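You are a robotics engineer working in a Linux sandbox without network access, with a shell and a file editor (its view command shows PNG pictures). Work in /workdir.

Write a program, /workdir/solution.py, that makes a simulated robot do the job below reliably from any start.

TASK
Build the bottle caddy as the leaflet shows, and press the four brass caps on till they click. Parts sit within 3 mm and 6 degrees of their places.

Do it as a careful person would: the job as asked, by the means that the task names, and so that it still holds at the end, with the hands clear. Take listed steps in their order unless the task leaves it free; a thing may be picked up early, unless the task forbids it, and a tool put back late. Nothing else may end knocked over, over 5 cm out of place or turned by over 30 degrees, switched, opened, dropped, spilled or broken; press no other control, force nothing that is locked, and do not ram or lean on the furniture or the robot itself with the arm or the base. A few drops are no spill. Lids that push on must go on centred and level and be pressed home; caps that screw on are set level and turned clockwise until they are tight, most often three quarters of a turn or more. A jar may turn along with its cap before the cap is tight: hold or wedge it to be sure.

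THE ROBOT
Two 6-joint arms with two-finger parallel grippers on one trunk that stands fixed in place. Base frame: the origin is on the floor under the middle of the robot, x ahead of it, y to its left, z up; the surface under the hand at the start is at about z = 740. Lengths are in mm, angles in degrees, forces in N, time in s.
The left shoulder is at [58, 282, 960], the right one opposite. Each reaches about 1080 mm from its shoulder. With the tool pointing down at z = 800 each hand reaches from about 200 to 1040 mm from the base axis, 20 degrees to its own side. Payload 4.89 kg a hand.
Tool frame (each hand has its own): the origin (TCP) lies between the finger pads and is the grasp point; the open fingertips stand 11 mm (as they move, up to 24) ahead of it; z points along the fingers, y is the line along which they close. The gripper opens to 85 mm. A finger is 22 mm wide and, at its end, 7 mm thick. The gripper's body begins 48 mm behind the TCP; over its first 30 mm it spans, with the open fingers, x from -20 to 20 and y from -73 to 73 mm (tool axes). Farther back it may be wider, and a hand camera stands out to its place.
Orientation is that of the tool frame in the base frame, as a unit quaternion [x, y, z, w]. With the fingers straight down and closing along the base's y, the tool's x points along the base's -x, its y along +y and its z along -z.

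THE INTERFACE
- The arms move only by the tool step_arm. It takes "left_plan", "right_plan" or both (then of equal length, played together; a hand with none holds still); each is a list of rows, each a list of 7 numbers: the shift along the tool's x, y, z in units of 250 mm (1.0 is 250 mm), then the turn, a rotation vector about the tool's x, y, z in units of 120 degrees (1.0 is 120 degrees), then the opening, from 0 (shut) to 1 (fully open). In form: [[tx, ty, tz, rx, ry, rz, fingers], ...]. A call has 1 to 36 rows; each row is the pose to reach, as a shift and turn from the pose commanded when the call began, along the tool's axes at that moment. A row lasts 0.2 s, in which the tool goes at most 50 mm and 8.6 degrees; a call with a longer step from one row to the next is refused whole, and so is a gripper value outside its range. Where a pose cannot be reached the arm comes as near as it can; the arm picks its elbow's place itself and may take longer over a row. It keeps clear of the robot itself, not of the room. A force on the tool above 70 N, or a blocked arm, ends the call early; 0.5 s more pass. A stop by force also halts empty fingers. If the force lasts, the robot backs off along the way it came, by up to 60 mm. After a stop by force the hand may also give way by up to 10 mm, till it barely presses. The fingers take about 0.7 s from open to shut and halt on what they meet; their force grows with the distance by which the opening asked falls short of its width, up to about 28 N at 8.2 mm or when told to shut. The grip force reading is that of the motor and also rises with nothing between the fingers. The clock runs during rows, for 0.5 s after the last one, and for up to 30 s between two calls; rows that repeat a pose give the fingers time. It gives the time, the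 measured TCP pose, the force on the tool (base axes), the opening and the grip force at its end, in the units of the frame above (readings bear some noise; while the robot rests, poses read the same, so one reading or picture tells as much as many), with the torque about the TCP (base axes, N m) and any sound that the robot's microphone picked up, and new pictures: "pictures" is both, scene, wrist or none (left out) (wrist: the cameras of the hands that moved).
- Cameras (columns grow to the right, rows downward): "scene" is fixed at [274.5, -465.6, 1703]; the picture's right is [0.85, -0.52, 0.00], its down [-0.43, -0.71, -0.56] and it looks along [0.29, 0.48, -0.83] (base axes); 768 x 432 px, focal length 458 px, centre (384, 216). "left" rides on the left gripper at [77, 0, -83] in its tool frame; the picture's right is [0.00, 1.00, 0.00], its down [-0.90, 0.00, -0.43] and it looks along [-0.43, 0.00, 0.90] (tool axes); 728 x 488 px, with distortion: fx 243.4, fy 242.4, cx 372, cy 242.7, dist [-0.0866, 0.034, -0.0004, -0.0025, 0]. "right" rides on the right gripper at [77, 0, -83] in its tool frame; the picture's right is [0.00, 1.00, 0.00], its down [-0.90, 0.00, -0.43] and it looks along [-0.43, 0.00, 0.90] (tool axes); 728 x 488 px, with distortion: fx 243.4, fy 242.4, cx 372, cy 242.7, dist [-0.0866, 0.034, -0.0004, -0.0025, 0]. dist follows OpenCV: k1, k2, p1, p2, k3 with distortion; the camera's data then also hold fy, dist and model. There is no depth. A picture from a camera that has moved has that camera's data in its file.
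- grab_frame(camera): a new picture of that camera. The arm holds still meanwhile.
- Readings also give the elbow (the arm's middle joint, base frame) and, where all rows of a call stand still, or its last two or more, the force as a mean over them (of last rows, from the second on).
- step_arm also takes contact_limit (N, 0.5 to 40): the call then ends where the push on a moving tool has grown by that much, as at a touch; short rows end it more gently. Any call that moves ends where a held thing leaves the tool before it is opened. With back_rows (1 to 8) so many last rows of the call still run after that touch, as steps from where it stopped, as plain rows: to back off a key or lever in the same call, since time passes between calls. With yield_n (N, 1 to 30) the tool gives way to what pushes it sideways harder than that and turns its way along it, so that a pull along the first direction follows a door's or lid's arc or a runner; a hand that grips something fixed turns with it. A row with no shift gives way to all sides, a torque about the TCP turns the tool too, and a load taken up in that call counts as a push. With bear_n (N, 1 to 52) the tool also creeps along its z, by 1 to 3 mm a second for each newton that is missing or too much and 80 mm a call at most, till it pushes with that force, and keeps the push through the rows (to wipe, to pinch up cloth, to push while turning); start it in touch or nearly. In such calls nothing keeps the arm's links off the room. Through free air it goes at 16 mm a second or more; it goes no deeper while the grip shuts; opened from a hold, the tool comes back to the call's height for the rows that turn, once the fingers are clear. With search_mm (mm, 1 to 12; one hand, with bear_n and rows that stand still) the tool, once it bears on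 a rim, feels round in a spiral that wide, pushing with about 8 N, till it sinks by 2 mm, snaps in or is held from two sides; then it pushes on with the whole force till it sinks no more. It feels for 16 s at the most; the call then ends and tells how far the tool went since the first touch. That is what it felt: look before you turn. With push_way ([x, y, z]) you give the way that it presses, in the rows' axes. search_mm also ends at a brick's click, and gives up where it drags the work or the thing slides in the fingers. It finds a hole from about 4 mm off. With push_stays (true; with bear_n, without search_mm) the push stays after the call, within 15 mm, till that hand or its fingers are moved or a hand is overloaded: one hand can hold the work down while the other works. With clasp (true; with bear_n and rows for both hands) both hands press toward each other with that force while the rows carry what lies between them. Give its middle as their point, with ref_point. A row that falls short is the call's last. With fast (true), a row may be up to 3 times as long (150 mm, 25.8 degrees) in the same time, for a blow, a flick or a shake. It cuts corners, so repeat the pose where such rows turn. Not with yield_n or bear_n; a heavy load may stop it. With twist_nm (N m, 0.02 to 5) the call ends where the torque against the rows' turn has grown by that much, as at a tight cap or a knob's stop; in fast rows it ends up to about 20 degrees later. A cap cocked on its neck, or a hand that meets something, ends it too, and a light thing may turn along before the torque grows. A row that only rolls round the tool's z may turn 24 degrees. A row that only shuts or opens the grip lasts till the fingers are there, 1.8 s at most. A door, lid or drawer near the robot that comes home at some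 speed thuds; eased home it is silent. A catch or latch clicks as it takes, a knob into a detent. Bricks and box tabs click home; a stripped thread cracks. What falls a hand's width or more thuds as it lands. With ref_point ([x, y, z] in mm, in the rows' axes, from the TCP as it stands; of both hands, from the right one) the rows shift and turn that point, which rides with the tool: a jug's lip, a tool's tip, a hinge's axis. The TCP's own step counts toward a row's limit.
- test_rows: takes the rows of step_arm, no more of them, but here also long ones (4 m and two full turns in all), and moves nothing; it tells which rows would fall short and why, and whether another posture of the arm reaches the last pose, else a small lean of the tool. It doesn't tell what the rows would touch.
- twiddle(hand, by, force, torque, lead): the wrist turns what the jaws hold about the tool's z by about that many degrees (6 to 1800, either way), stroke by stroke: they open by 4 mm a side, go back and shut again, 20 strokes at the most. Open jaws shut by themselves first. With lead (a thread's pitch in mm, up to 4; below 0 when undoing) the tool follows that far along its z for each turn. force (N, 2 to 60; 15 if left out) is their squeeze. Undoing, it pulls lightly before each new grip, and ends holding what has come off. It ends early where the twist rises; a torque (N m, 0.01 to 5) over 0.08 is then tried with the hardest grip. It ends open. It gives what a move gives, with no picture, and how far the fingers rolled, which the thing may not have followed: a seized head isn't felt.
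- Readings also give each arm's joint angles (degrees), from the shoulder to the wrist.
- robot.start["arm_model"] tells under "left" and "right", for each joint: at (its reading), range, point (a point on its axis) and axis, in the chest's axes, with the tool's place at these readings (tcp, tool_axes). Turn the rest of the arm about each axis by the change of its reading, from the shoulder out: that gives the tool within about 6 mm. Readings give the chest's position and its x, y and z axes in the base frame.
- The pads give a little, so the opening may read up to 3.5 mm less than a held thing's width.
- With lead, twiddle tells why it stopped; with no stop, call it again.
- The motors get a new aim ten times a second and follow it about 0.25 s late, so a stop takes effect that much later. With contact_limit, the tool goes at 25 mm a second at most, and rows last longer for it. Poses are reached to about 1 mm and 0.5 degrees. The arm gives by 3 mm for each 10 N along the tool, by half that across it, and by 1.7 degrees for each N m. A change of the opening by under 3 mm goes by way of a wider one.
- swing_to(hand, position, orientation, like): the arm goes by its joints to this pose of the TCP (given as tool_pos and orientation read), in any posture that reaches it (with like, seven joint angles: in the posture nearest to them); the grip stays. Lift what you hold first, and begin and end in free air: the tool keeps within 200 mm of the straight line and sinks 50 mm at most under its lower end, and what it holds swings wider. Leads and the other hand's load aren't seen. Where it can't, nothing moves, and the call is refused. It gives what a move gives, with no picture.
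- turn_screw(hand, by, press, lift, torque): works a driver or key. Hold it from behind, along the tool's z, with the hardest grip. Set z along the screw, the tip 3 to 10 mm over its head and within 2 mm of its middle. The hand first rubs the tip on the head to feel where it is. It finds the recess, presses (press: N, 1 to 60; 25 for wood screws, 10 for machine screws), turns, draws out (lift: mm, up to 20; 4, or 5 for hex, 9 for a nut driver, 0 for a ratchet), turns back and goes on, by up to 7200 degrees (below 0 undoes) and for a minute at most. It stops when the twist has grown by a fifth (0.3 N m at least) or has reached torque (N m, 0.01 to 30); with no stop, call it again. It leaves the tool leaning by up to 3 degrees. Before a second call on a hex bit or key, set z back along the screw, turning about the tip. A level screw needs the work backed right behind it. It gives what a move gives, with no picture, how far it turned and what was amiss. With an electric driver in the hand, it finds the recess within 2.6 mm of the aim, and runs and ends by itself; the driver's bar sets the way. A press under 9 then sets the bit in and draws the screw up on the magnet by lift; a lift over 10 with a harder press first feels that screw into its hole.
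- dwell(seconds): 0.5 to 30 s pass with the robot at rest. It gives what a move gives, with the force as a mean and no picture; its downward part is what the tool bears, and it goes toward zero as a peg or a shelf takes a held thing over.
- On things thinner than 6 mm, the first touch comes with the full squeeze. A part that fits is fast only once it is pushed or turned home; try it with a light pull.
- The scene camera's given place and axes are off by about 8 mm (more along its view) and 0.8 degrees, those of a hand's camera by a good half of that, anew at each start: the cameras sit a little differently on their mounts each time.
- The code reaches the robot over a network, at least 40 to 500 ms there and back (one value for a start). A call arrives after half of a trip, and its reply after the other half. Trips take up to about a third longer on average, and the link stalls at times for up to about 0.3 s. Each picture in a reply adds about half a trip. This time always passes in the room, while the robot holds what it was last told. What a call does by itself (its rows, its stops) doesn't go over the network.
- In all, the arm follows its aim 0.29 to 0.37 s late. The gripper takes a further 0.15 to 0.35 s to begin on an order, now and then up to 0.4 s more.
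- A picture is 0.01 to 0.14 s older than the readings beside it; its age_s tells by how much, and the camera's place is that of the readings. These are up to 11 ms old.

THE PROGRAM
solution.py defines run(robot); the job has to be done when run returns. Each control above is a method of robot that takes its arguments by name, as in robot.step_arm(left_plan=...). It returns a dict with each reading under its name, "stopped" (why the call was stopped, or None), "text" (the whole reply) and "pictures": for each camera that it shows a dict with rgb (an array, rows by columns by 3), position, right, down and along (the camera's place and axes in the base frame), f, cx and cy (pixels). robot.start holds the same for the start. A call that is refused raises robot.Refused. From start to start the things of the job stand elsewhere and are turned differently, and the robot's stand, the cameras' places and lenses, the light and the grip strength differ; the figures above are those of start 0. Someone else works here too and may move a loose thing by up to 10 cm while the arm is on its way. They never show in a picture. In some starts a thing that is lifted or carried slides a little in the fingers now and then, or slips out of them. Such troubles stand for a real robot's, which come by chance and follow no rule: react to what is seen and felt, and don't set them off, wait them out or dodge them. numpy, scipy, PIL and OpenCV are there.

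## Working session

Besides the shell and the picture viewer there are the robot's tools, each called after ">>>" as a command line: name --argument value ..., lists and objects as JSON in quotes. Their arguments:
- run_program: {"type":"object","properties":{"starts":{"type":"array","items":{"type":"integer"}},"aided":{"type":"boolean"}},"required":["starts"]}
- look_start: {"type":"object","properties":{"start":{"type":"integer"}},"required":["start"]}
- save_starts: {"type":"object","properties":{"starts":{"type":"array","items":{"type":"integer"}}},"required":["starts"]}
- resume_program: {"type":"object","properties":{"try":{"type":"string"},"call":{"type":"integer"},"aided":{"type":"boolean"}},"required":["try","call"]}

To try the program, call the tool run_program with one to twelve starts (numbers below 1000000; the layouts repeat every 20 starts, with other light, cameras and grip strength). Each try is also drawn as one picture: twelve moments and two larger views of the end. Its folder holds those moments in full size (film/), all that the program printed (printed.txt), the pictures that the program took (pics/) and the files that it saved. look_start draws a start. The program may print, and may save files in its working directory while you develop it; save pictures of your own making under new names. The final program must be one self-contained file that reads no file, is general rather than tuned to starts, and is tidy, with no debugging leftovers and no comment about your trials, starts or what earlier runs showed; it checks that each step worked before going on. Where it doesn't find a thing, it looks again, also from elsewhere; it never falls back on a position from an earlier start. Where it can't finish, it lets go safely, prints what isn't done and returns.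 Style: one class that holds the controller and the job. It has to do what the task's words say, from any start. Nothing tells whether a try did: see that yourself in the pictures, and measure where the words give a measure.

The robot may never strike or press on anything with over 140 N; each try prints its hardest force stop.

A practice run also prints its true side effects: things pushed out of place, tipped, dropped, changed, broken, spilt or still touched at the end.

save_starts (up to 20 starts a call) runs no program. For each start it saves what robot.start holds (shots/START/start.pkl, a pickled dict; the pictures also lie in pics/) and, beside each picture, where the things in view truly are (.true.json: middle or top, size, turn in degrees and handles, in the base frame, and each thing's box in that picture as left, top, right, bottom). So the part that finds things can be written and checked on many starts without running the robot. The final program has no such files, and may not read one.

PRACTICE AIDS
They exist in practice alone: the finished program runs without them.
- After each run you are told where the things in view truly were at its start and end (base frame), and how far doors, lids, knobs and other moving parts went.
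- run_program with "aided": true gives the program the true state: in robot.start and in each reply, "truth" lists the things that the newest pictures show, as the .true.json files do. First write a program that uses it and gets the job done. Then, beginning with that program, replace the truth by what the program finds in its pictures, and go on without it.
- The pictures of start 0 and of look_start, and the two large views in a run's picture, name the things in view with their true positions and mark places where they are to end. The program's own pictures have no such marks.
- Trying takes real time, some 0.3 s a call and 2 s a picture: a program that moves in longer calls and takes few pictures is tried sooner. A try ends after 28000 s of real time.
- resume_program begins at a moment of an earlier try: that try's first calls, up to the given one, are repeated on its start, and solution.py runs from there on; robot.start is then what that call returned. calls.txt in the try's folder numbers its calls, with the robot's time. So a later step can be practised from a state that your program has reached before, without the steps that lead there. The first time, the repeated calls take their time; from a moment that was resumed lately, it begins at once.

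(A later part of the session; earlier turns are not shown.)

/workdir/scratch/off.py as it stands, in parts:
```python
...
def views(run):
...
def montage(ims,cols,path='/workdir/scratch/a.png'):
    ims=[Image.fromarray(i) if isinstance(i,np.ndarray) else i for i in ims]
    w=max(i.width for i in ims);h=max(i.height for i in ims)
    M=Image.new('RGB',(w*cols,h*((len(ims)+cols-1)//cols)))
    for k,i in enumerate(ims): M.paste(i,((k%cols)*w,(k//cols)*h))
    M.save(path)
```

```bash
cd /workdir; sed -n 381,740p src/d_job.py
```

```text
        return cheapest(islice(filter(None, (self.plan_hand_over(hold, grasps, places) for hold in islice(holds(), 40))), 6))

    # ------------------------------------------------------------ handling

    def grasp_pose(self, hold):
        """The hand's pose for a hold; a part that leans in its holder is taken as if it stood straight under the hand."""
        part, grasp = hold.part, hold.grasp.pose
        if self.astray(part):
            return part.pose @ grasp
        return pose(placed(part.pose, grasp[:3, 3]), yaw_of(part.pose)) @ pose(-grasp[:3, 3]) @ grasp

    def beside(self, hand, tool, across, back=0):
        """Poses to either side of a pose."""
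        return [self.within_reach(hand, tool @ pose((0, side * across, -back))) for side in (-1, 1)]

    def sight(self, hold):
        """Comes down over a part and measures it from two places."""
        hand, part, views = hold.hand, hold.part, []
        spread = (3, 3, 0.5, 1, 0.3, 2) if part.holder else (3, 3, 0.5, 0, 0, 0 if part.kind == "cap" else 2)
        point = (0, 0, part.form.corners[:, 2].max())
        if self.astray(part):
            spread, point = (1, 1, 1, 0.3, 0.3, 0.3), part.form.middle
        for across, height in ((70 if part.holder is self.furniture["rack"] else 0, 70), (0, 15)):
            nearest = backed(self.grasp_pose(hold), depth_of(part.form, hold.grasp.pose) + 15)
            tool = backed(nearest, height)
            self.go(hand, *self.beside(hand, tool, across), self.within_reach(hand, raised(tool, 30)), nearest, opening=hold.opening)
            views.append(self.look(hand))
            found = self.measure(part, views, spread, point, widen=3)
            if not found.seen and (len(views) == 2 or not part.holder and found.count > 15):
                for thing in filter(None, (part.holder, part)):
                    self.lose(thing)
                raise RuntimeError(f"the {part.kind} is not where it was")

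    def close_on(self, hand, tool, hover):
        """Brings the open hand along its fingers to a pose and shuts it there. Tells whether it got there."""
        self.settle(hand, backed(tool, hover))
        blocked = self.move(hand, backed(self.aim[hand], -hover), contact_limit=5)
        short = offset(self.tool[hand], tool)[2]
        if blocked and short > 3:
            return False
        if blocked or abs(short) > 1:
            self.move(hand, backed(self.aim[hand], 1.5 if blocked else -short), contact_limit=5)
        self.grip(hand, 0)
        return True

    def take_hold(self, hold):
        """Grips a part. Returns its pose in the hand."""
        hand, part, grasp = hold.hand, hold.part, hold.grasp
        reached = self.close_on(hand, self.grasp_pose(hold), max(22, depth_of(part.form, grasp.pose) + 5))
        if not reached or abs(self.width[hand] - grasp.thickness + 0.7) > 2.5:
            self.release(hand, hold.opening)
            if part.grip is None:
                self.lose(part)
            raise RuntimeError(f"the fingers did not get hold of the {part.kind}")
        return nudge(offset(self.tool[hand], part.pose @ grasp.pose) * (1, 0, 1, 0, 1, 0)) @ inverse(grasp.pose)

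    def take_load(self, hold, grip):
        part = hold.part
        self.load[hold.hand], part.grip, part.span, part.holder, part.seat = part, grip, hold.grasp.thickness, None, None

    def pick(self, hold):
        hand, part = hold.hand, hold.part
        lift = max(35, HANDLING[part.kind].entry + 12) if part.holder is self.base else 35
        self.tried.append((hand, self.grasp_pose(hold)))
        self.take_turn(hand)
        self.sight(hold)
        self.take_load(hold, self.take_hold(hold))
        self.move(hand, raised(self.aim[hand], lift), step=12)

    def release(self, hand, opening):
        """Lets go, at first only by a crack so that the part comes to rest upright, and withdraws."""
        if self.load[hand]:
            self.unload(self.load[hand])
        self.play(hand, [self.aim[hand]] * 6, self.width[hand] + 3.5)
        self.grip(hand, opening)
        self.move(hand, backed(self.aim[hand], 70), step=20)

    def hand_over(self, plan):
        """Passes a part from one hand to the other in the air."""
        giver, hold, part = plan.giver.hand, plan.hold, plan.hold.part
        self.tried.append((hold.hand, plan.meeting @ hold.grasp.pose))
        self.go(giver, plan.meeting @ inverse(part.grip))
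        self.post_watcher(giver, plan.meeting, 0)
        self.update_grip(giver)
        self.go(hold.hand, backed(self.grasp_pose(hold), depth_of(part.form, hold.grasp.pose) + 40), opening=hold.opening)
        self.update_grip(giver)
        grip = self.take_hold(hold)
        self.release(giver, opening_for(part.span))
        self.take_load(hold, grip)
        self.park(giver)

    def aim_at(self, hand, seat):
        """Carries the load to its seat, and measures the caddy and the grip on the way down."""
        part, entry = self.load[hand], HANDLING[self.load[hand].kind].entry
        anchors, views = self.anchors(part.kind, seat), []
        for across, height, tolerance in ((70, 70, 4), (0, 22, 1)):
            tool = raised(self.goal_for(part.kind, seat), entry + height) @ inverse(part.grip)
            choices = sorted(self.beside(hand, tool, across), reverse=bool(anchors),
                             key=lambda choice: length(choice[:2, 3] - self.base.pose[:2, 3]))
            self.go(hand, *choices, self.within_reach(hand, raised(tool, 15)))
            views.append(self.look(hand))
            found = self.measure_base(views)
            gone = [self.base] if found.count > 100 and not found.seen else []
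            for thing, point in anchors:
                found = self.measure(thing, views, (1, 1, 0.05, 0.7, 0.7, 1), point)
                in_sight = len(views) == 2 and found.count > 60 and part.kind not in ("short rail", "cap")
                gone += [thing] if in_sight and found.support < GONE else []
            if gone:
                self.move(hand, self.within_reach(hand, raised(self.aim[hand], 100)))
                self.lose(gone[0])
                raise RuntimeError(f"the {gone[0].kind} is not where it was")
            goal = self.goal_for(part.kind, seat)
            self.post_watcher(hand, goal, entry + 22)
            self.update_grip(hand, views[-1], tolerance)
        return goal

    def height_over(self, hand, goal):
        return self.load[hand].pose[2, 3] - goal[2, 3]

    def lower(self, hand, goal, height, speed, push=4):
        """Lowers the load toward a height over its goal. Tells whether a push stopped it."""
        drop = self.height_over(hand, goal) - height
        return drop > 0 and bool(self.move(hand, raised(self.aim[hand], -drop), step=speed / 5, contact_limit=push))

    def wiggle(self, hand, radius):
        """Presses lightly and goes round in small circles. Returns the push that is left."""
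        centre = raised(self.aim[hand], min(0, self.tool[hand][2, 3] - 1.5 - self.aim[hand][2, 3]))
        angles = np.linspace(0, 3.5 * np.pi, 21) if radius else []
        circles = [shifted(centre, radius * min(1, 0.3 + a / 4) * np.array([np.cos(a), np.sin(a), 0])) for a in angles]
        self.play(hand, circles + [centre] * 4)
        return self.force[hand][2]

    def rock_in(self, hand, goal, aside):
        """Sets a short rail between the long ones, one end after the other, each drawn clear of its shoulder."""
        stops = [shifted(goal @ pose((along, 0, height), pitch=pitch), 3 * np.asarray(aside)) @ inverse(self.load[hand].grip)
                 for along, height, pitch in ((-2.5, 12, 2.2), (-2.5, 7.5, 2.2), (2.5, 7.5, 2.2), (2.5, 3.5, 0))]
        if not self.move(hand, *stops, step=1.2, turn=0.7, contact_limit=8):
            self.move(hand, raised(goal, 3) @ inverse(self.load[hand].grip), step=2)

    def slide_in(self, hand, goal, entry, aside):
        """Lowers the load until it rests at its goal, or on a rim that wiggling does not clear. Once
        it is in its guides it is kept a little aside, away from the parts that it has to pass."""
        self.play(hand, [self.aim[hand]] * 3)
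        free = self.force[hand][2]
        for _ in range(7):
            if not self.lower(hand, goal, entry - 5, 6):
                if length(aside) and self.load[hand].kind == "short rail":
                    self.rock_in(hand, goal, aside)
                elif length(aside):
                    self.move(hand, shifted(self.aim[hand], aside))
                aside = (0, 0, 0)
                if not self.lower(hand, goal, 3, 15):
                    self.lower(hand, goal, -6, 6)
            if self.clicked or self.height_over(hand, goal) < 1.5:
                return
            if all(self.wiggle(hand, radius) - free > 1.5 or self.clicked for radius in (0, 1.5, 2.8)):
                return

    def insert(self, hand, goal, entry, aside=(0, 0, 0), click=False):
        """Brings the load down to its goal; where it meets a rim, it is lifted and tried a little aside.
        If it stops just short a second time, that is put down to the grip, which is known less well."""
        part, height, allowed = self.load[hand], entry, 3
        self.clicked = False
        for along, across in ((0, 0), (0, 0), (0, 1.2), (0, -1.2), (1.5, 0), (-1.5, 0)):
            self.settle(hand, raised(goal @ pose((along, across, 0)), height + 3) @ inverse(part.grip))
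            self.slide_in(hand, goal, height, aside)
            for push in (7, 10) if click else ():
                if not self.clicked and self.height_over(hand, goal) < 5:
                    self.lower(hand, goal, -8, 4, push)
            if not self.clicked and abs(self.height_over(hand, goal)) > 2.2:
                self.update_grip(hand)
            rise = self.misfit(part, goal)[1]
            if self.clicked if click else rise < allowed:
                return
            allowed = np.clip(entry - 2.5, 3, 5.5) if entry else 8
            height = entry if click or rise > entry - 12 else rise + 2
            self.move(hand, raised(self.aim[hand], max(4, height + 6 - self.height_over(hand, goal))))
        self.move(hand, raised(self.aim[hand], entry + 12 - self.height_over(hand, goal)), step=10)
        raise RuntimeError(f"the {part.kind} did not go in")

    def put_down(self, plan):
        """Leaves the load at the free place of a plan."""
        hand, part = plan.hold.hand, plan.hold.part
        store = HANDLING[part.kind].store
        if plan.giver:
            self.hand_over(plan)
        self.tried.append((hand, plan.goal @ plan.hold.grasp.pose))
        self.go(hand, self.within_reach(hand, raised(plan.goal, STORE_DEPTH[store] + 45) @ inverse(part.grip)))
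        self.post_watcher(hand, plan.goal, STORE_DEPTH[store] + 45)
        self.update_grip(hand)
        self.insert(hand, plan.goal, STORE_DEPTH[store])
        self.release(hand, plan.opening)
        part.pose, part.holder = rested(part.kind, plan.goal), self.furniture.get(store)

    def let_go(self, hand):
        """Lowers the load until it touches something, and leaves it there."""
        part = self.load[hand]
        self.move(hand, raised(self.aim[hand], TABLE - placed(part.pose, part.form.corners)[:, 2].min()), contact_limit=5)
        self.release(hand, opening_for(part.span))

    def empty_hands(self):
        """Puts down what a hand still holds, to be looked at and gripped afresh, and opens a hand that lost its load."""
        for hand in HANDS:
            part = self.load[hand]
            if part:
                self.take_turn(hand)
                hold = SimpleNamespace(part=part, hand=hand, grasp=grasp_of(inverse(part.grip), part.span, 0), cost=0)
                plan = self.plan_relay(part, lambda *stances: [hold])
                if plan:
                    self.put_down(plan)
                else:
                    self.let_go(hand)
                self.lose(part)
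            elif self.opening[hand] == 0:
                self.release(hand, 20)

    # ------------------------------------------------------------ the job

    def relay(self, part, seat=None):
        """Moves a part to a free place; with a seat, to one from which a hand can take it there. Tells whether it could."""
        place = part.pose if self.astray(part) else levelled(part.pose)
        floor = placed(place, part.form.corners)[:, 2].min()

        def holds(*stances):
            return self.holds(part, place, HANDLING[part.kind].grasps + pinches(part.kind, (place, floor), *stances))

        plan = self.plan_relay(part, holds, seat)
        if plan:
            self.pick(plan.giver or plan.hold)
            self.put_down(plan)
        return plan is not None

    def recover(self):
        """Sees to it that the hands are empty, and that every part is known and stands as it should."""
        self.empty_hands()
        self.find(self.furniture.values())
        for _ in range(12):
            lost = [part for part in self.parts if part.lost]
            astray = [part for part in self.parts if self.astray(part)]
            if lost:
                self.locate(lost[0])
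            elif not astray:
                return
            else:
                moved = next(filter(self.relay, astray), None)
                if moved is None:
                    raise RuntimeError(f"no hand can pick up the fallen {astray[0].kind}")
                self.lose(moved)
        raise RuntimeError("the parts do not stay where they are put")

    def make_room(self):
        """Moves parts away from the base while they can still be got at."""
        for part in self.parts:
            if part.holder is None and self.walled_in(part, part.pose):
                self.relay(part)

    def choose(self, kind, seat):
        """The handiest plan for a seat. A part that is there already, but sits badly, goes first."""
        parts = [part for part in self.of_kind(kind) if part.seat is None]
        parts = [part for part in parts if part.holder is self.base] or parts
        for last_try in (False, True):
            plan = cheapest(filter(None, (self.plan_seat(part, part.pose, seat) for part in parts)))
            if plan:
                return plan
            if last_try or not any(self.relay(part, seat) for part in parts):
                raise RuntimeError(f"no hand can bring a {kind} to its place")

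    def straighten(self, divider):
        """Sets a divider upright if it leans in its groove."""
        hold = cheapest(self.holds(divider, self.base.pose @ divider.seat, HANDLING["divider"].grasps))
        for _ in range(3) if hold else ():
            hand, goal = hold.hand, self.base.pose @ divider.seat
            self.take_turn(hand)
            self.go(hand, self.within_reach(hand, raised(goal @ hold.grasp.pose, 90)))
            views, others = [self.look(hand)], self.obstacles(divider)
            found = max((fit(views, divider.form, goal @ pose(roll=lean), (1, 0.5, 0.3, 2, 0.3, 0.5), others)
                         for lean in (0, -6, 6, -12, 12)), key=lambda each: each.support)
            if tilt_of(found.pose) < 2 or found.support < SEEN:
                break
            self.grip(hand, 55)
            self.close_on(hand, goal @ hold.grasp.pose, 45)
            self.release(hand, hold.opening)
            divider.pose = goal

    def sits_well(self, hand, part):
        """Looks at a part that has been let go: with the watching hand, and if need be from two more sides."""
        views = [self.look(OTHER[hand])]
        for tool in [None] + self.beside(hand, self.aim[hand], 90, 30):
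            if tool is not None:
                self.take_turn(hand)
                if not self.travel(hand, tool):
                    continue
                views.append(self.look(hand))
            self.measure_base(views)
            top = (0, 0, part.form.corners[:, 2].max())
            if self.measure(part, views, (1.5, 1.0, 2, 1.2, 1.2, 0.7), top, widen=4).seen and self.sits_in(part, part.seat):
                return True
        return False

    def install(self, kind, seat):
        """Brings a part to a seat and checks that it sits there; a cap does once it has clicked."""
        for divider in self.of_kind("divider") if kind == "handle" else ():
            self.straighten(divider)
        plan = self.choose(kind, seat)
        hand, part, seat = plan.hold.hand, plan.hold.part, seat @ plan.turn
        self.pick(plan.hold)
        goal = self.aim_at(hand, seat)
        outward = unit((goal[:3, 3] - self.base.pose[:3, 3]) * (1, 1, 0))
        aside = 0.8 * outward if "side" in kind or "rail" in kind else (0, 0, 0)
        self.insert(hand, goal, HANDLING[kind].entry, aside, click=kind == "cap")
        self.release(hand, plan.opening)
        part.pose, part.holder, part.seat = goal, self.base, seat
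        if not (self.clicked if kind == "cap" else self.sits_well(hand, part)):
            part.seat = None
            self.lose(part)
            raise RuntimeError(f"the {kind} does not sit well")

    def open_seats(self):
        """The seats that are still to be filled, in the leaflet's order; within a step, the far ones first."""
        filled = [part.seat[:3, 3] for part in self.parts if part.seat is not None and not part.lost]
        return [(kind, seat) for kind, seats in SEATS.items()
                for seat in sorted(seats, key=lambda seat: -length((self.base.pose @ seat)[:3, 3] - self.shoulder["right"]))
                if all(length(seat[:3, 3] - point) > 1 for point in filled)]

    def advance(self):
        """Fills the next seat."""
        self.recover()
        self.make_room()
        for kind, seat in self.open_seats()[:1]:
            self.install(kind, seat)

    def persist(self, step, *arguments):
        """Does a step, and begins it anew where it went wrong. Tells whether it got done."""
        for _ in range(6):
            try:
                step(*arguments)
                return True
            except (RuntimeError, self.robot.Refused) as trouble:
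                print(f"Trouble: {trouble}.")
            except LookupError as trouble:
                print(f"Giving up: {trouble}.")
                break
        return False

    def build(self):
        """Takes the leaflet's steps in their order, as far as they succeed."""
        going = self.persist(self.take_stock)
        for _ in range(2 * len(self.parts)):
            going = going and self.open_seats() and self.persist(self.advance)

    def finish(self):
        """Lets go, takes the hands away and tells what is not done."""
        self.persist(self.empty_hands)
        for hand in HANDS:
            if self.load[hand]:
                self.persist(self.let_go, hand)
            self.persist(self.park, hand)
        left = [kind for kind, _ in self.open_seats()]
        print("Not done, still to be fitted: " + ", ".join(left) if left else "The caddy is built and all four caps clicked.")
```

```bash
cd /workdir; ls runs | tail -15; ls scratch; cat scratch/off.py; cat scratch/notes.py; sed -n 1,110p runs/013_start85/printed.txt | cut -c1-220 | grep -v '^    [lr] '
```

```text
012_start46
012_start50
012_start51
013_start80
013_start82
013_start83
013_start84
013_start85
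013_start89
013_start93
013_start94
013_start95
013_start96
013_start98
013_start99
a.png
b.png
c.png
cam.py
drops.py
ed.py
exp1.py
fit0.py
fit1.py
fit2.py
leaf.png
lib0.py
log.sh
m1.txt
m2.txt
m_scene_0.png
m_scene_1.png
m_scene_2.png
m_scene_3.png
meas.py
mock.py
mock0.txt
mock1.txt
mock10.txt
mock11.txt
mock12.txt
mock13.txt
mock14.txt
mock15.txt
mock16.txt
mock17.txt
mock18.txt
mock19.txt
mock2.txt
mock3.txt
mock4.txt
mock5.txt
mock6.txt
mock7.txt
mock8.txt
mock9.txt
mockall.sh
mockd0.txt
mockd1.txt
mockd10.txt
mockd11.txt
mockd12.txt
mockd13.txt
mockd14.txt
mockd15.txt
mockd16.txt
mockd17.txt
mockd18.txt
mockd19.txt
mockd2.txt
mockd20.txt
mockd21.txt
mockd22.txt
mockd23.txt
mockd24.txt
mockd25.txt
mockd26.txt
mockd27.txt
mockd29.txt
mockd3.txt
mockd30.txt
mockd31.txt
mockd33.txt
mockd34.txt
mockd35.txt
mockd4.txt
mockd5.txt
mockd6.txt
mockd7.txt
mockd8.txt
mockd9.txt
mont.py
notes.py
notes.sh
o0.txt
o1.txt
o2.txt
off.py
resume.py
src_v1
src_v2
src_v3
src_v4
src_v5
stats.py
t1.py
t10.py
t11.py
t12.py
t13.py
t14.py
t15.py
t16.py
t17.py
t18.py
t19.py
t2.py
t20.py
t21.py
t22.py
t23.py
t24.py
t3.py
t30.py
t31.py
t32.py
t33.py
t34.py
t35.py
t35.sh
t36.py
t37.py
t38.py
t4.py
t5.py
t6.py
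t7.py
t8.py
t9.py
traced0.pkl
traced1.pkl
import sys,glob,pickle,json,re,importlib
sys.path.insert(0,'/workdir')
import numpy as np,cv2
from PIL import Image,ImageDraw
from types import SimpleNamespace
np.set_printoptions(precision=2,suppress=True,linewidth=200)
def views(run):
    run='/workdir/runs/'+run
    M=pickle.load(open(run+'/metas.pkl','rb'))
    files={h:sorted(glob.glob(f'{run}/pics/*_{h}.png'),key=lambda f:int(f.split('/')[-1].split('_')[0])) for h in('left','right')}
    out=[]
    class V(SimpleNamespace):
        def __getattr__(s,k):
            if k=='rgb': s.rgb=np.array(Image.open(s.file).convert('RGB')); return s.rgb
            raise AttributeError(k)
    k={'left':0,'right':0}
    cnt={h:sum(m['hand']==h for m in M) for h in k}
    for h in k: k[h]=len(files[h])-cnt[h]
    for i,m in enumerate(M):
        v=V(**m);v.index=i;v.file=files[m['hand']][k[m['hand']]];k[m['hand']]+=1;out.append(v)
    return out
def truth(start):
    T=json.load(open(f'/workdir/shots/{start%20}/pics/000_scene.true.json'))['things']; return T
def overlay(S,view,items,others=(),scale=1,crop=None):
    im=Image.fromarray(view.rgb)
    crop=crop or (0,0,728,488)
    im=im.crop(crop);im=im.resize((int(im.width*scale),int(im.height*scale)),Image.BICUBIC);d=ImageDraw.Draw(im)
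    for k,(form,T) in enumerate(items):
        e=S.visible_edges(view,form,T,others)
        for u,v in (e.pixels-crop[:2]+0.5)*scale: d.rectangle([u-.5,v-.5,u+.4,v+.4],fill=[(0,255,0),(255,0,255),(0,255,255),(255,0,0)][k%4])
    return im
def montage(ims,cols,path='/workdir/scratch/a.png'):
    ims=[Image.fromarray(i) if isinstance(i,np.ndarray) else i for i in ims]
    w=max(i.width for i in ims);h=max(i.height for i in ims)
    M=Image.new('RGB',(w*cols,h*((len(ims)+cols-1)//cols)))
    for k,i in enumerate(ims): M.paste(i,((k%cols)*w,(k//cols)*h))
    M.save(path)
import sys,glob,re,collections
W=int(sys.argv[2]) if len(sys.argv)>2 else 130
for d in sorted(glob.glob(f'/workdir/runs/{sys.argv[1]}*')):
    L=[l.rstrip() for l in open(d+'/printed.txt') if not l.startswith('====')]
    print('---',d.split('/')[-1],L[-1][:70]); seen=collections.Counter(); n=0
    for l in L:
        if l.startswith('!!') and not ('relay long side' in l and 'early' not in l and 'NO' not in l) and 'held thing left' not in l and 'heard thud' not in l:
            l=re.sub(r' time: .*','',l[3:]); key=re.sub(r'[-\d.\[\] ]+',' ',l); seen[key]+=1
            if seen[key]<=(4 if 'trace' in key else 2) and n<28: print(' ',l[:W]); n+=1
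    more=[f'{v}x{k.strip()[:28]}' for k,v in seen.items() if v>2]
    if more: print('  (',', '.join(more),')')
  view 0 left
  view 1 left
  view 2 left
  view 3 left
  view 4 right
  view 5 right
  view 6 right
  view 7 right
  sightings leaflet ['[784 53 2]', '[13 0 -1]']
  sightings base ['[603 52 -75]', '[603 52 -75]', '[603 52 -75]']
  sightings rack ['[512 398 -90]', '[512 398 90]']
  sightings stand ['[510 -147 -0]', '[510 -147 -0]']
  view 8 right
  view 9 right
  view 10 right
  view 11 right
  view 12 right
  view 13 right
  view 14 right
  view 15 right
  view 16 right
mount right [-4.55 0.10 -1.72 0.03 0.29 -0.51] base [601.66 47.80 759.73] -74.36330255370187
  view 17 left
  view 18 left
  view 19 left
  view 20 left
  view 21 left
  view 22 left
  view 23 left
  view 24 left
  view 25 left
mount left [-2.62 2.23 -11.04 0.24 -0.40 -0.22] base [601.63 47.91 759.69] -74.47716134425397
  measure leaflet 0 d [2.2 -1.8 0.0 0.0 -0.0 1.2] n 675 sup 0.57  
  measure rack 2 d [5.1 -2.0 0.0 -0.0 0.0 0.2] n 3098 sup 0.34  
  measure stand 3 d [0.1 -2.7 -0.0 0.0 -0.0 0.4] n 2448 sup 0.81  
  sightings long rail ['[534 -381 1]', '[596 -317 1]']
  sightings short rail ['[448 -474 27]', '[431 -235 -7]']
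  sightings cap ['[322 -370 0]', '[329 -425 -0]', '[700 -464 -0]', '[586 -191 -0]']
  thing 0 leaflet [785.9 51.4 740.0 3.1]
  thing 1 base [601.6 47.9 759.7 -74.5]
  thing 2 rack [510.0 393.3 740.0 -90.0]
  thing 3 stand [510.0 -150.0 740.0 0.0]
  thing 4 divider [510.1 504.3 750.0 -0.0]
  thing 5 divider [510.1 467.3 750.0 -0.0]
  thing 6 short side [510.1 430.3 750.0 -0.0]
  thing 7 short side [510.0 393.3 750.0 -0.0]
  thing 8 long side [510.0 356.3 750.0 -0.0]
  thing 9 long side [510.0 319.3 750.0 -0.0]
  thing 10 handle [510.0 282.4 750.0 -0.0]
  thing 11 post [420.0 -150.0 760.0 90.0]
  thing 12 post [480.0 -150.0 760.0 90.0]
  thing 13 post [540.0 -150.0 760.0 90.0]
  thing 14 post [600.0 -149.9 760.0 90.0]
  thing 15 long rail [533.5 -381.0 740.0 0.5]
  thing 16 long rail [596.1 -316.7 740.0 1.4]
  thing 17 short rail [447.7 -474.0 740.0 26.6]
  thing 18 short rail [431.0 -234.6 740.0 -7.0]
  thing 19 cap [321.8 -369.5 740.0 0.0]
  thing 20 cap [329.4 -424.7 740.0 -0.0]
  thing 21 cap [699.6 -464.4 740.0 -0.0]
  thing 22 cap [586.0 -191.0 740.0 -0.0]
!! 123.0 cal relay cap early 16s right [6 0 27] z[-0.3 0.0 -1.0] t20 o34 c30.6 to [410 -25 740] yaw 30 tilt 0 c31.7
  view 26 right
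  measure cap 19 d [0.0 0.2 0.0 0.0 0.0 -0.0] n 56 sup 0.91  
  view 27 right
  measure cap 19 d [0.1 0.1 0.1 -0.0 0.0 -0.0] n 115 sup 0.92  
  view 28 right
  view 29 left
  grip 1 0 d [0.2 0.0 -0.1 -0.0 0.2 -0.0] n 22 sup 0.97
  INSERT cap
```

```bash
cd /workdir; grep -h "measure rack" runs/01[0-3]*/printed.txt | awk '{print $NF, $(NF-1), $(NF-2)}' | tr '\n' ';'; echo; cat scratch/t34.py | head -60; cat > scratch/t40.py <<'E'
from off import *
import solution as S
V=views('013_start85')
m=V[26].things
montage([V[i].rgb for i in (0,1,2,3,17,19)],3)
E
cd scratch; python3 t40.py
```

```text
0.83] 0.90 0.89;0.85] 0.90 0.90;0.84] 0.78 0.84;0.89] 0.91 0.90;0.79] 0.92 0.91;0.88] 0.91 0.91;0.87] 0.85 0.90;0.80] 0.86 0.76;0.90] 0.96 0.96;0.81] 0.93 0.91;0.85] 0.88 0.86;0.85] 0.92 0.92;0.89] 0.92 0.92;0.83] 0.89 0.88;0.88] 0.87 0.90;0.82] 0.88 0.88;0.88] 0.93 0.93;0.87] 0.92 0.92;0.89] 0.92 0.93;0.75] 0.88 0.88;0.84] 0.88 0.88;0.75] 0.94 0.94;0.85] 0.95 0.90;0.89] 0.93 0.93;0.74 sup 2290;0.87 sup 3087;0.88 sup 3373;0.80 sup 2485;0.88 sup 2720;0.91 sup 3275;0.88 sup 2472;0.91 sup 3254;0.34 sup 3098;0.89 sup 2399;0.87 sup 2611;0.88 sup 2823;0.93 sup 2905;0.74 sup 2441;0.89 sup 3124;0.83 sup 2529;
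from mock import *
def restored(run,t):
    st=pickle.load(open(f'/workdir/runs/{run}/states.pkl','rb')); k=min(st,key=lambda k:abs(k-t))
    r=Robot(int(run.split('start')[1])%20); c=M(r); c.restore(st[k])
    for h in S.HANDS: r.T[h]=c.aim[h].copy(); r.r[h+'_tool_pos']=c.aim[h][:3,3]; r.r[h+'_orientation']=R.from_matrix(c.aim[h][:3,:3]).as_quat()
    c.read(dict(r.r)); return c
if __name__=='__main__':
  for run,t in (('012_start50',1788.9),('012_start51',2254.4)):
    c=restored(run,t); part=[p for p in c.parts if c.astray(p)][0]
    print(run,S._p(part.pose),'base',S._p(c.base.pose),'rel',S.placed(S.inverse(c.base.pose),part.pose[:3,3]))
    place=part.pose; floor=S.placed(place,part.form.corners)[:,2].min()
    print(' floor',floor,'gap',S.gap(S.placed(place,part.form.skin),c.obstacles(part),200))
    for st in S.STANCES['cap']:
        g=S.pinches('cap',(place,floor),(st,0)); h=list(c.holds(part,place,g))
        print('  stance',S._p(st),len(g),len(h))
    g=S.pinches('cap',(place,floor)); print('  any',len(g),len(list(c.holds(part,place,g))))
    c.put(part,S.rested('cap',part.pose)); out=io.StringIO(); t=time.time()
    with contextlib.redirect_stdout(out):
        try: c.recover()
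        except RuntimeError as e: c.note('FAIL',e)
    print('%.0fs'%(time.time()-t),*[l for l in out.getvalue().split('\n') if l.startswith('!!')],sep='\n')
```

View /workdir/scratch/a.png

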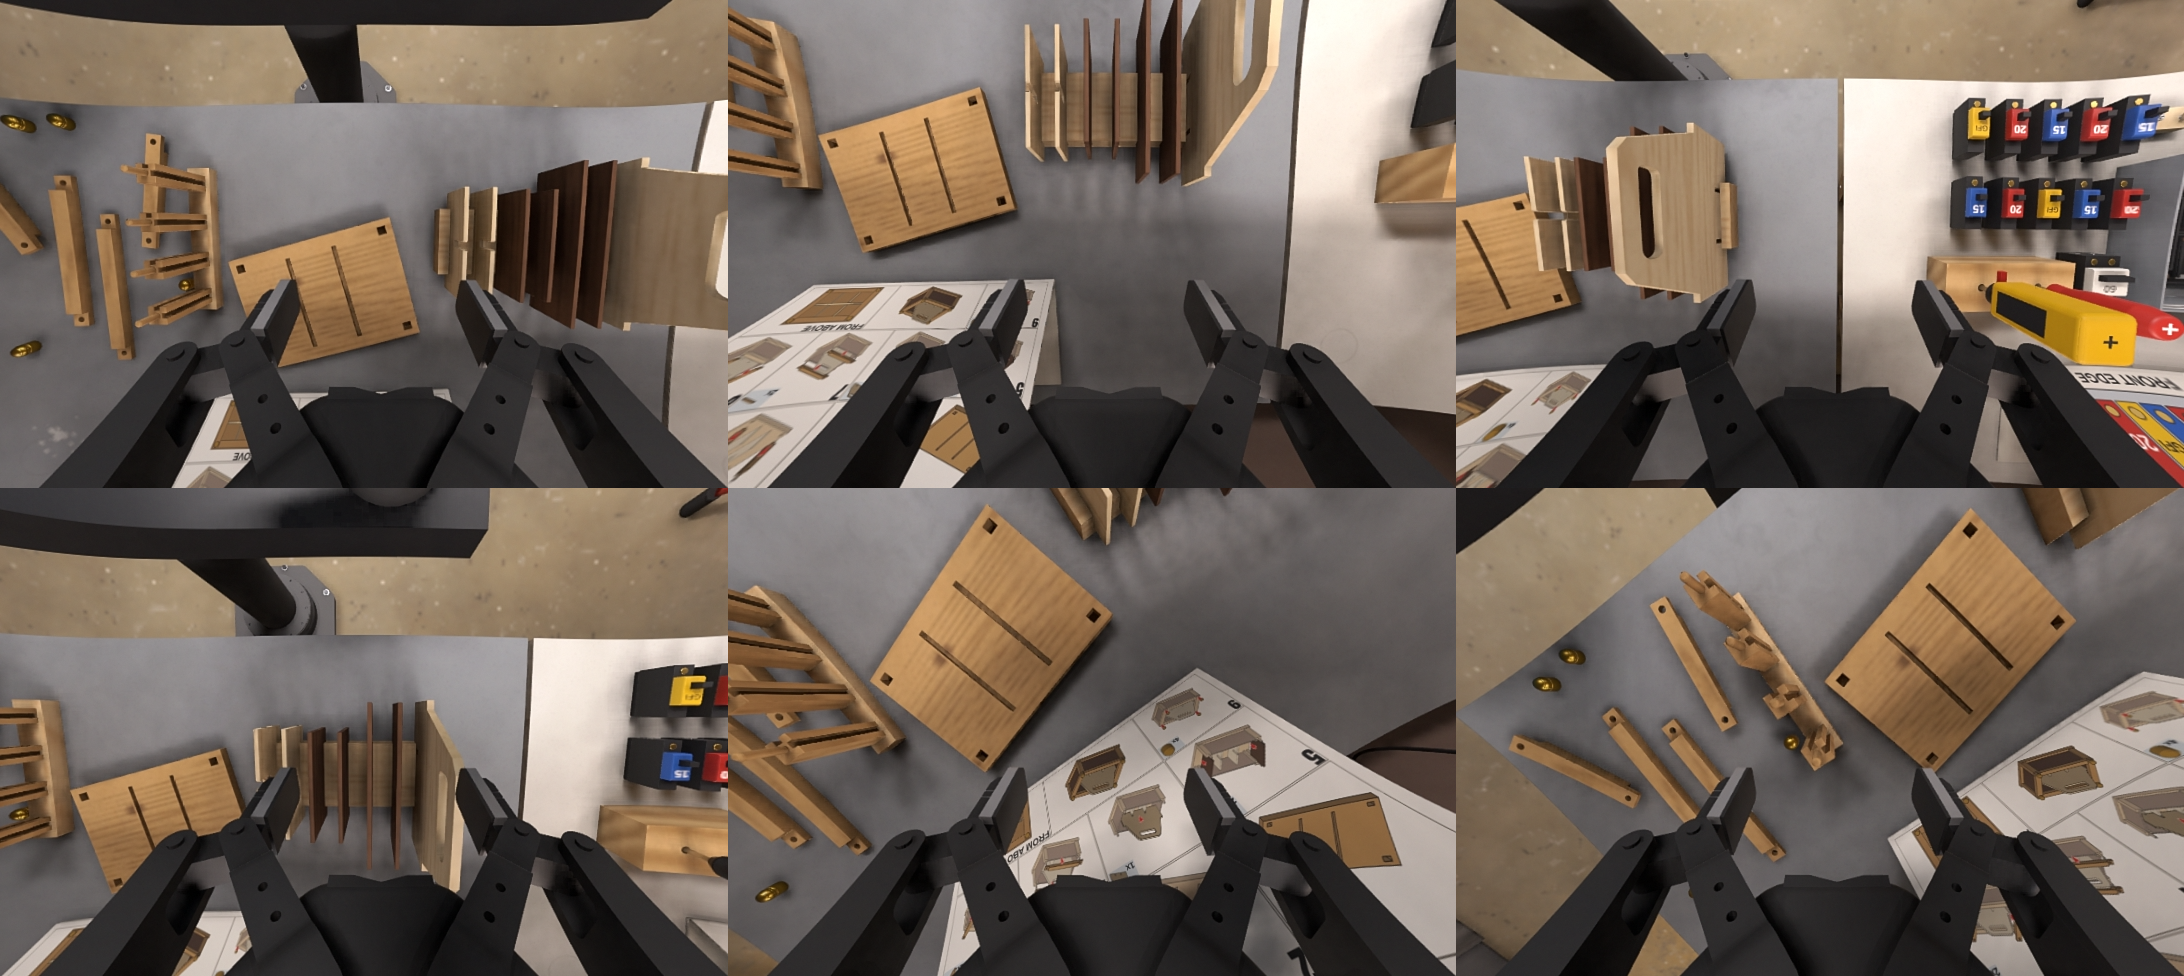

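```bash
cd /workdir; grep -n "stopped" runs/013_start85/printed.txt | head; n=$(grep -n "stopped" runs/013_start85/printed.txt | head -1 | cut -d: -f1); sed -n "$((n-12)),$((n+40))p" runs/013_start85/printed.txt | cut -c1-260; grep -ho "stopped [a-zA-Z(][^\[]*" runs/*/printed.txt | sed 's/[0-9.]\+/N/g' | sort | uniq -c
```

```text
150:!! 268.6 divider stopped stopped in row 4 (left hand): the force on the tool passed its limit at 70 N (the readings [508 481 902] [420 -520 1050] 27.0 34.1
151:    l 270.9 4 [508.5 481.4 901.8] yaw 0.0 d [-1.6 -22.9 20.9] F [-0.9 -19.3 4.9] w 27.0  stopped in row 4 (left hand): the force on the tool passed its limit at 70 N (the readings are from after the stop); the commanded pose is now the measured one {'stops so far': '1, the hardest at 70 N'} 
152:!! 270.9 divider stopped stopped in row 2 (left hand): the force on the tool passed its limit at 89 N (the readings [509 483 902] [419 -520 1050] 24.6 34.1
153:    l 272.7 2 [508.9 482.7 901.5] yaw -0.1 d [-1.2 -21.6 20.6] F [-1.0 -19.6 5.1] w 24.6  stopped in row 2 (left hand): the force on the tool passed its limit at 89 N (the readings are from after the stop); the commanded pose is now the measured one {'stops so far': '2, the hardest at 89 N'} 
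159:!! 274.7 divider stopped stopped in row 5 (left hand): the force on the tool passed its limit at 77 N (the readings [520 445 943] [419 -519 1052] 26.7 34.1
160:    l 277.1 8 [519.6 445.0 942.9] yaw 0.3 d [-20.4 191.7 -77.1] F [-1.0 32.1 1.2] w 26.7  stopped in row 5 (left hand): the force on the tool passed its limit at 77 N (the readings are from after the stop); the commanded pose is now the measured one {'stops so far': '3, the hardest at 89 N'} 
161:!! 277.1 divider stopped stopped in row 3 (left hand): the force on the tool passed its limit at 71 N (the readings [520 445 949] [419 -519 1052] 25.9 34.1
162:    l 278.4 7 [520.2 444.7 948.8] yaw 0.2 d [-19.8 191.4 -131.2] F [-0.3 28.7 -1.2] w 25.9  stopped in row 3 (left hand): the force on the tool passed its limit at 71 N (the readings are from after the stop); the commanded pose is now the measured one {'stops so far': '4, the hardest at 89 N'} 
    r 241.8 3 [460.3 -0.0 771.0] yaw 29.9 d [-0.1 -0.2 0.7] F [0.0 -0.1 -0.3] w 19.4 rel [-0.2 -0.1 3.7 0.0 -0.1 -0.1]   
    r 243.7 9 [460.1 -0.1 767.5] yaw 29.9 d [-0.3 -0.3 5.9] F [0.6 -1.1 0.1] w 19.4 rel [-0.4 -0.1 0.2 0.0 -0.1 -0.1] CONTACT  4
  INSERTED 6
    r 246.2 6 [460.0 -0.1 767.5] yaw 29.9 d [-0.1 0.0 0.0] F [0.0 -0.1 0.1] w 22.4    
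    r 248.0 2 [460.0 -0.1 767.5] yaw 29.9 d [-0.1 0.0 0.0] F [-0.0 0.0 -0.0] w 34.1    
    r 249.9 5 [475.4 8.6 835.6] yaw 29.9 d [-0.3 -0.2 0.4] F [-0.1 0.1 -0.1] w 34.1    
== INSTALL divider [-38 0 -6] t 249.9
    r 256.0 24 [419.5 -519.6 1050.6] yaw 0.1 d [-0.5 0.4 0.6] F [-0.2 -0.8 0.1] w 34.1    
    l 262.5 27 [507.0 433.5 936.9] yaw 0.5 d [-3.1 -0.8 1.0] F [-1.1 0.7 -1.0] w 85.3    
    l 268.6 2 [507.2 444.7 940.9] yaw 0.5 d [-2.9 10.4 5.0] F [-2.4 29.5 6.8] w 28.0    
  view 34 left
  measure divider 4 d [0.1 1.5 0.0 0.2 -0.0 0.8] n 134 sup 0.04 UNSEEN 
!! 268.6 divider stopped stopped in row 4 (left hand): the force on the tool passed its limit at 70 N (the readings [508 481 902] [420 -520 1050] 27.0 34.1
    l 270.9 4 [508.5 481.4 901.8] yaw 0.0 d [-1.6 -22.9 20.9] F [-0.9 -19.3 4.9] w 27.0  stopped in row 4 (left hand): the force on the tool passed its limit at 70 N (the readings are from after the stop); the commanded pose is now the measured one {'stops so 
!! 270.9 divider stopped stopped in row 2 (left hand): the force on the tool passed its limit at 89 N (the readings [509 483 902] [419 -520 1050] 24.6 34.1
    l 272.7 2 [508.9 482.7 901.5] yaw -0.1 d [-1.2 -21.6 20.6] F [-1.0 -19.6 5.1] w 24.6  stopped in row 2 (left hand): the force on the tool passed its limit at 89 N (the readings are from after the stop); the commanded pose is now the measured one {'stops so
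    l 274.7 2 [508.9 489.9 901.7] yaw -0.1 d [-1.2 -14.4 -9.2] F [1.4 -55.7 -14.5] w 33.9   {'stops so far': '2, the hardest at 89 N'} 
  view 35 left
  measure divider 4 d [-1.5 -20.7 0.4 -0.2 -0.1 -1.3] n 228 sup 0.21 UNSEEN 
!! 274.7 divider TROUBLE the divider is not where it was
Trouble: the divider is not where it was.
!! 274.7 divider stopped stopped in row 5 (left hand): the force on the tool passed its limit at 77 N (the readings [520 445 943] [419 -519 1052] 26.7 34.1
    l 277.1 8 [519.6 445.0 942.9] yaw 0.3 d [-20.4 191.7 -77.1] F [-1.0 32.1 1.2] w 26.7  stopped in row 5 (left hand): the force on the tool passed its limit at 77 N (the readings are from after the stop); the commanded pose is now the measured one {'stops so
!! 277.1 divider stopped stopped in row 3 (left hand): the force on the tool passed its limit at 71 N (the readings [520 445 949] [419 -519 1052] 25.9 34.1
    l 278.4 7 [520.2 444.7 948.8] yaw 0.2 d [-19.8 191.4 -131.2] F [-0.3 28.7 -1.2] w 25.9  stopped in row 3 (left hand): the force on the tool passed its limit at 71 N (the readings are from after the stop); the commanded pose is now the measured one {'stops 
    l 280.8 7 [700.3 386.4 1019.4] yaw -0.1 d [0.3 -6.9 -0.6] F [0.3 0.0 0.3] w 19.8   {'stops so far': '4, the hardest at 89 N'} 
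  view 36 left
    l 283.7 7 [539.3 527.4 1017.8] yaw -0.1 d [-0.7 -5.9 -2.2] F [0.1 0.7 0.0] w 19.8   {'stops so far': '4, the hardest at 89 N'} 
  view 37 left
  sightings rack ['[510 356 90]']
  route left [576.7 551.0 1001.0] None 0.0s
  route left [580.4 553.6 1045.5] None 0.0s
  route left [583.6 555.8 1091.3] None 0.0s
    l 308.5 17 [509.6 618.4 1008.6] yaw -89.8 d [-0.5 -8.0 -2.9] F [-0.1 0.4 -0.5] w 19.8   {'stops so far': '4, the hardest at 89 N'} 
    l 310.7 2 [509.6 618.4 1008.6] yaw -89.7 d [-0.5 -8.0 -2.9] F [-0.0 -0.2 -0.0] w 85.3   {'stops so far': '4, the hardest at 89 N'} 
  view 38 left
    l 313.9 9 [443.0 542.6 999.3] yaw -34.8 d [-0.5 -8.4 -1.7] F [-0.7 0.7 -0.8] w 85.3   {'stops so far': '4, the hardest at 89 N'} 
  view 39 left
    l 319.3 20 [509.8 513.9 970.8] yaw 90.2 d [-0.3 -8.3 -1.4] F [0.1 0.3 0.3] w 85.3   {'stops so far': '4, the hardest at 89 N'} 
  view 40 left
    l 323.5 14 [420.0 513.4 1048.9] yaw 0.0 d [0.0 -6.6 -1.1] F [-0.3 -0.1 0.0] w 85.3   {'stops so far': '4, the hardest at 89 N'} 
    r 329.2 23 [494.7 324.2 1001.6] yaw 145.3 d [-3.4 0.0 0.6] F [0.4 -0.4 0.2] w 34.1   {'stops so far': '4, the hardest at 89 N'} 
    r 331.1 2 [494.8 324.2 1001.8] yaw 145.3 d [-3.3 0.0 0.8] F [-0.1 0.2 0.1] w 85.3   {'stops so far': '4, the hardest at 89 N'} 
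  view 41 right
    r 334.4 9 [507.1 382.0 1012.8] yaw 90.3 d [-3.0 -0.3 1.3] F [0.8 -0.3 0.2] w 85.3   {'stops so far': '4, the hardest at 89 N'} 
  view 42 right
    r 337.6 9 [369.4 293.8 1003.2] yaw 35.1 d [-2.1 1.0 2.2] F [0.8 0.5 0.6] w 85.3   {'stops so far': '4, the hardest at 89 N'} 
  view 43 right
  route right [470.1 405.8 972.2] None 0.0s
  route right [465.7 398.7 1021.1] None 1.3s
    r 344.9 24 [454.1 382.6 1072.9] yaw -90.1 d [-2.8 0.5 2.5] F [1.1 -0.1 0.4] w 85.3   {'stops so far': '4, the hardest at 89 N'} 
  view 44 right
!! 344.9 divider trace divider 4 views 38+7 [510 246 751] yaw -180 tilt 0 sup 0.91 n 467 19s truth off 0.7 tilt 0
      1 stopped in row N (left hand): the force on the tool changed by as much as was asked; the commanded pose now lies on the row's line, as far along as the tool got {'stopped in row N (left hand)': "the force on the tool changed by as much as was asked; the commanded pose now lies on the row's line, as far along as the tool got"} {'contact_limit': N}
      4 stopped in row N (left hand): the force on the tool passed its limit at N N (the readings are from after the stop); the commanded pose is now the measured one {'stops so far': 'N, the hardest at N N'} 
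      3 stopped in row N (left hand): the held thing left the tool; the commanded pose is now the measured one  
     64 stopped in row N (right hand): the arm was blocked (forearm on something outside); the commanded pose is now the measured one {'the right forearm leant on something, up to N N': '', 'hardest press of base, trunk or arm so far': 'N N', 'stops so far': N} 
    392 stopped in row N (right hand): the arm was blocked (forearm on something outside); the commanded pose is now the measured one {'the right forearm leant on something, up to N N': '', 'hardest press of base, trunk or arm so far': 'N N', 'stops so far': N} N
      1 stopped in row N (right hand): the arm was blocked (forearm on something outside); the commanded pose is now the measured one {'the right forearm leant on something, up to N N': '', 'heard': 'pop', 'hardest press of base, trunk or arm so far': 'N N', 'stops so far': N} 
      1 stopped in row N (right hand): the arm was blocked (forearm on something outside); the commanded pose is now the measured one {'the right forearm leant on something, up to N N': '', 'stops so far': N} 
      1 stopped in row N (right hand): the force on the tool changed by as much as was asked; the commanded pose now lies on the row's line, as far along as the tool got {'stopped in row N (right hand)': "the force on the tool changed by as much as was asked; the commanded pose now lies on the row's line, as far along as the tool got"} {'contact_limit': N}
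      4 stopped stopped in row N (left hand): the force on the tool passed its limit at N N (the readings 
      2 stopped stopped in row N (left hand): the held thing left the tool; the commanded pose is now the 
      2 stopped stopped in row N (left hand): the held thing left the tool; the commanded pose is now the  
      3 stopped stopped in row N (left hand): the held thing left the tool; the commanded pose is now the measured one 
    359 stopped stopped in row N (right hand): the arm was blocked (forearm on something outside); the co 
    100 stopped stopped in row N (right hand): the arm was blocked (forearm on something outside); the com 
      2 stopped stopped in row N (right hand): the held thing left the tool; the commanded pose is now the 
      1 stopped stopped in row N (right hand): the held thing left the tool; the commanded pose is now the measured one 
```

```bash
cd /workdir/scratch; cat mock.py | head -120; cat mockall.sh; cat ed.py
```

```text
from off import *
import solution as S,time,io,contextlib
from scipy.spatial.transform import Rotation as R
class Robot:
    class Refused(Exception): pass
    def __init__(s,n):
        s.start=pickle.load(open(f'/workdir/shots/{n}/start.pkl','rb')); s.r=dict(s.start); s.t=0; s.n=n
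        s.T={}
        for h in S.HANDS:
            s.T[h]=S.pose(s.r[h+'_tool_pos']); s.T[h][:3,:3]=R.from_quat(s.r[h+'_orientation']).as_matrix()
        s.thick={'left':0,'right':0}
    def step_arm(s,pictures=None,**k):
        for h in S.HANDS:
            if h+'_plan' in k:
                rows=np.array(k[h+'_plan']); prev=np.eye(4); assert 1<=len(rows)<=36
                for row in rows:
                    n=S.nudge(np.r_[row[:3]*250,row[3:6]*120]); d=S.offset(prev,n); prev=n
                    assert S.length(d[:3])<=50 and S.length(d[3:])<=8.6,d
                s.T[h]=s.T[h]@n; s.t+=0.2*len(rows)+0.8
                s.r[h+'_tool_pos']=s.T[h][:3,3].copy(); s.r[h+'_orientation']=R.from_matrix(s.T[h][:3,:3]).as_quat()
                s.r[h+'_gripper_width']=max(rows[-1,6]*85,s.thick[h]); assert 0<=rows[-1,6]<=1
        s.r['time']=round(s.t,1); s.r['stopped']=None
        return dict(s.r)
    def grab_frame(s,camera):
        C=s.T[camera]@S.MOUNT; p=dict(s.start['pictures'][camera]); p.update(right=C[:3,0],down=C[:3,1],along=C[:3,2]); s.t+=0.3
        return {'pictures':{camera:p}}
S.fit=lambda views,form,guess,spread,*a,**k: SimpleNamespace(pose=guess,count=100,support=1.0)
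S.calibrate=lambda views,base,o: (print('NCAL',len(views)),SimpleNamespace(mount=S.MOUNT,pose=base,supports=[1]))[1]
class M(S.Dev):
    def sightings(s,thing,views,area):
        T=truth(s.robot.n); k=thing.kind; x,y,_=[t for t in T if 'handle' in t['name']][0]['centre']
        if k=='rack': return [S.pose((x,y-111,740),90)]
        if k=='stand': return [S.pose((x,y-617,740))]
        if k=='leaflet': return [S.pose((x+245,y-532,740))]
        if k!='cap': return [S._P(t) for t in T if S._K(t)==k]
        rnd=np.random.default_rng(SEED); out=[]
        while len(out)<4:
            p=S.pose((rnd.uniform(330,760),rnd.uniform(-480,60),740))
            if S.gap(S.placed(p,thing.form.skin),s.obstacles()+[b for q in out for b in S.bodies_of(thing.form,q)],60)>25: out.append(p)
        return out
    def turn_posts(s,v):
        for p in s.of_kind('post'): p.pose=p.pose@S.pose(yaw=90)
    def take_hold(s,hold):
        s.robot.thick[hold.hand]=hold.grasp.thickness; return super().take_hold(hold)
    def release(s,hand,opening):
        super().release(hand,opening); s.robot.thick[hand]=0
    def locate(s,part):
        part.lost=False; s.take_in(part)
    def insert(s,hand,goal,*a,**k):
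        s.move(hand,goal@S.inverse(s.load[hand].grip)); s.clicked=True
SEED=1
if __name__=='__main__':
  for n in map(int,sys.argv[1:]):
    SEED=n; r=Robot(n%20);c=M(r);c.log=[];t=time.time();out=io.StringIO()
    with contextlib.redirect_stdout(out): c.build(); c.finish()
    txt=out.getvalue()
    L=[' '.join(l.split()[2:]) for l in txt.split('\n') if l.startswith('!!')]
    open(f'mock{n}.txt','w').write(txt)
    print(n,'%.0fs cpu'%(time.time()-t),'sim %.0f'%r.t,len(c.metas),txt.strip().split('\n')[-1][:8],txt.count('route'),L,flush=True)
cd /workdir/scratch
(python3 mock.py 0 1 2 3 4 5 6 7 8 9 2>&1 | grep -v -i 'warn\|nanmedian' > m1.txt &  python3 mock.py 10 11 12 13 14 15 16 17 18 19 2>&1 | grep -v -i 'warn\|nanmedian' > m2.txt; wait); cat m1.txt m2.txt | cut -c1-${1:-330}
def sub(path,a,b):
    path='/workdir/src/'+path; s=open(path).read(); assert s.count(a)==1,(path,a,s.count(a)); open(path,'w').write(s.replace(a,b))
A,V,D,Y,C,J,L='a_geometry.py b_vision.py b2_design.py b3_stray.py c_motion.py d_job.py dev_log.py'.split()
```

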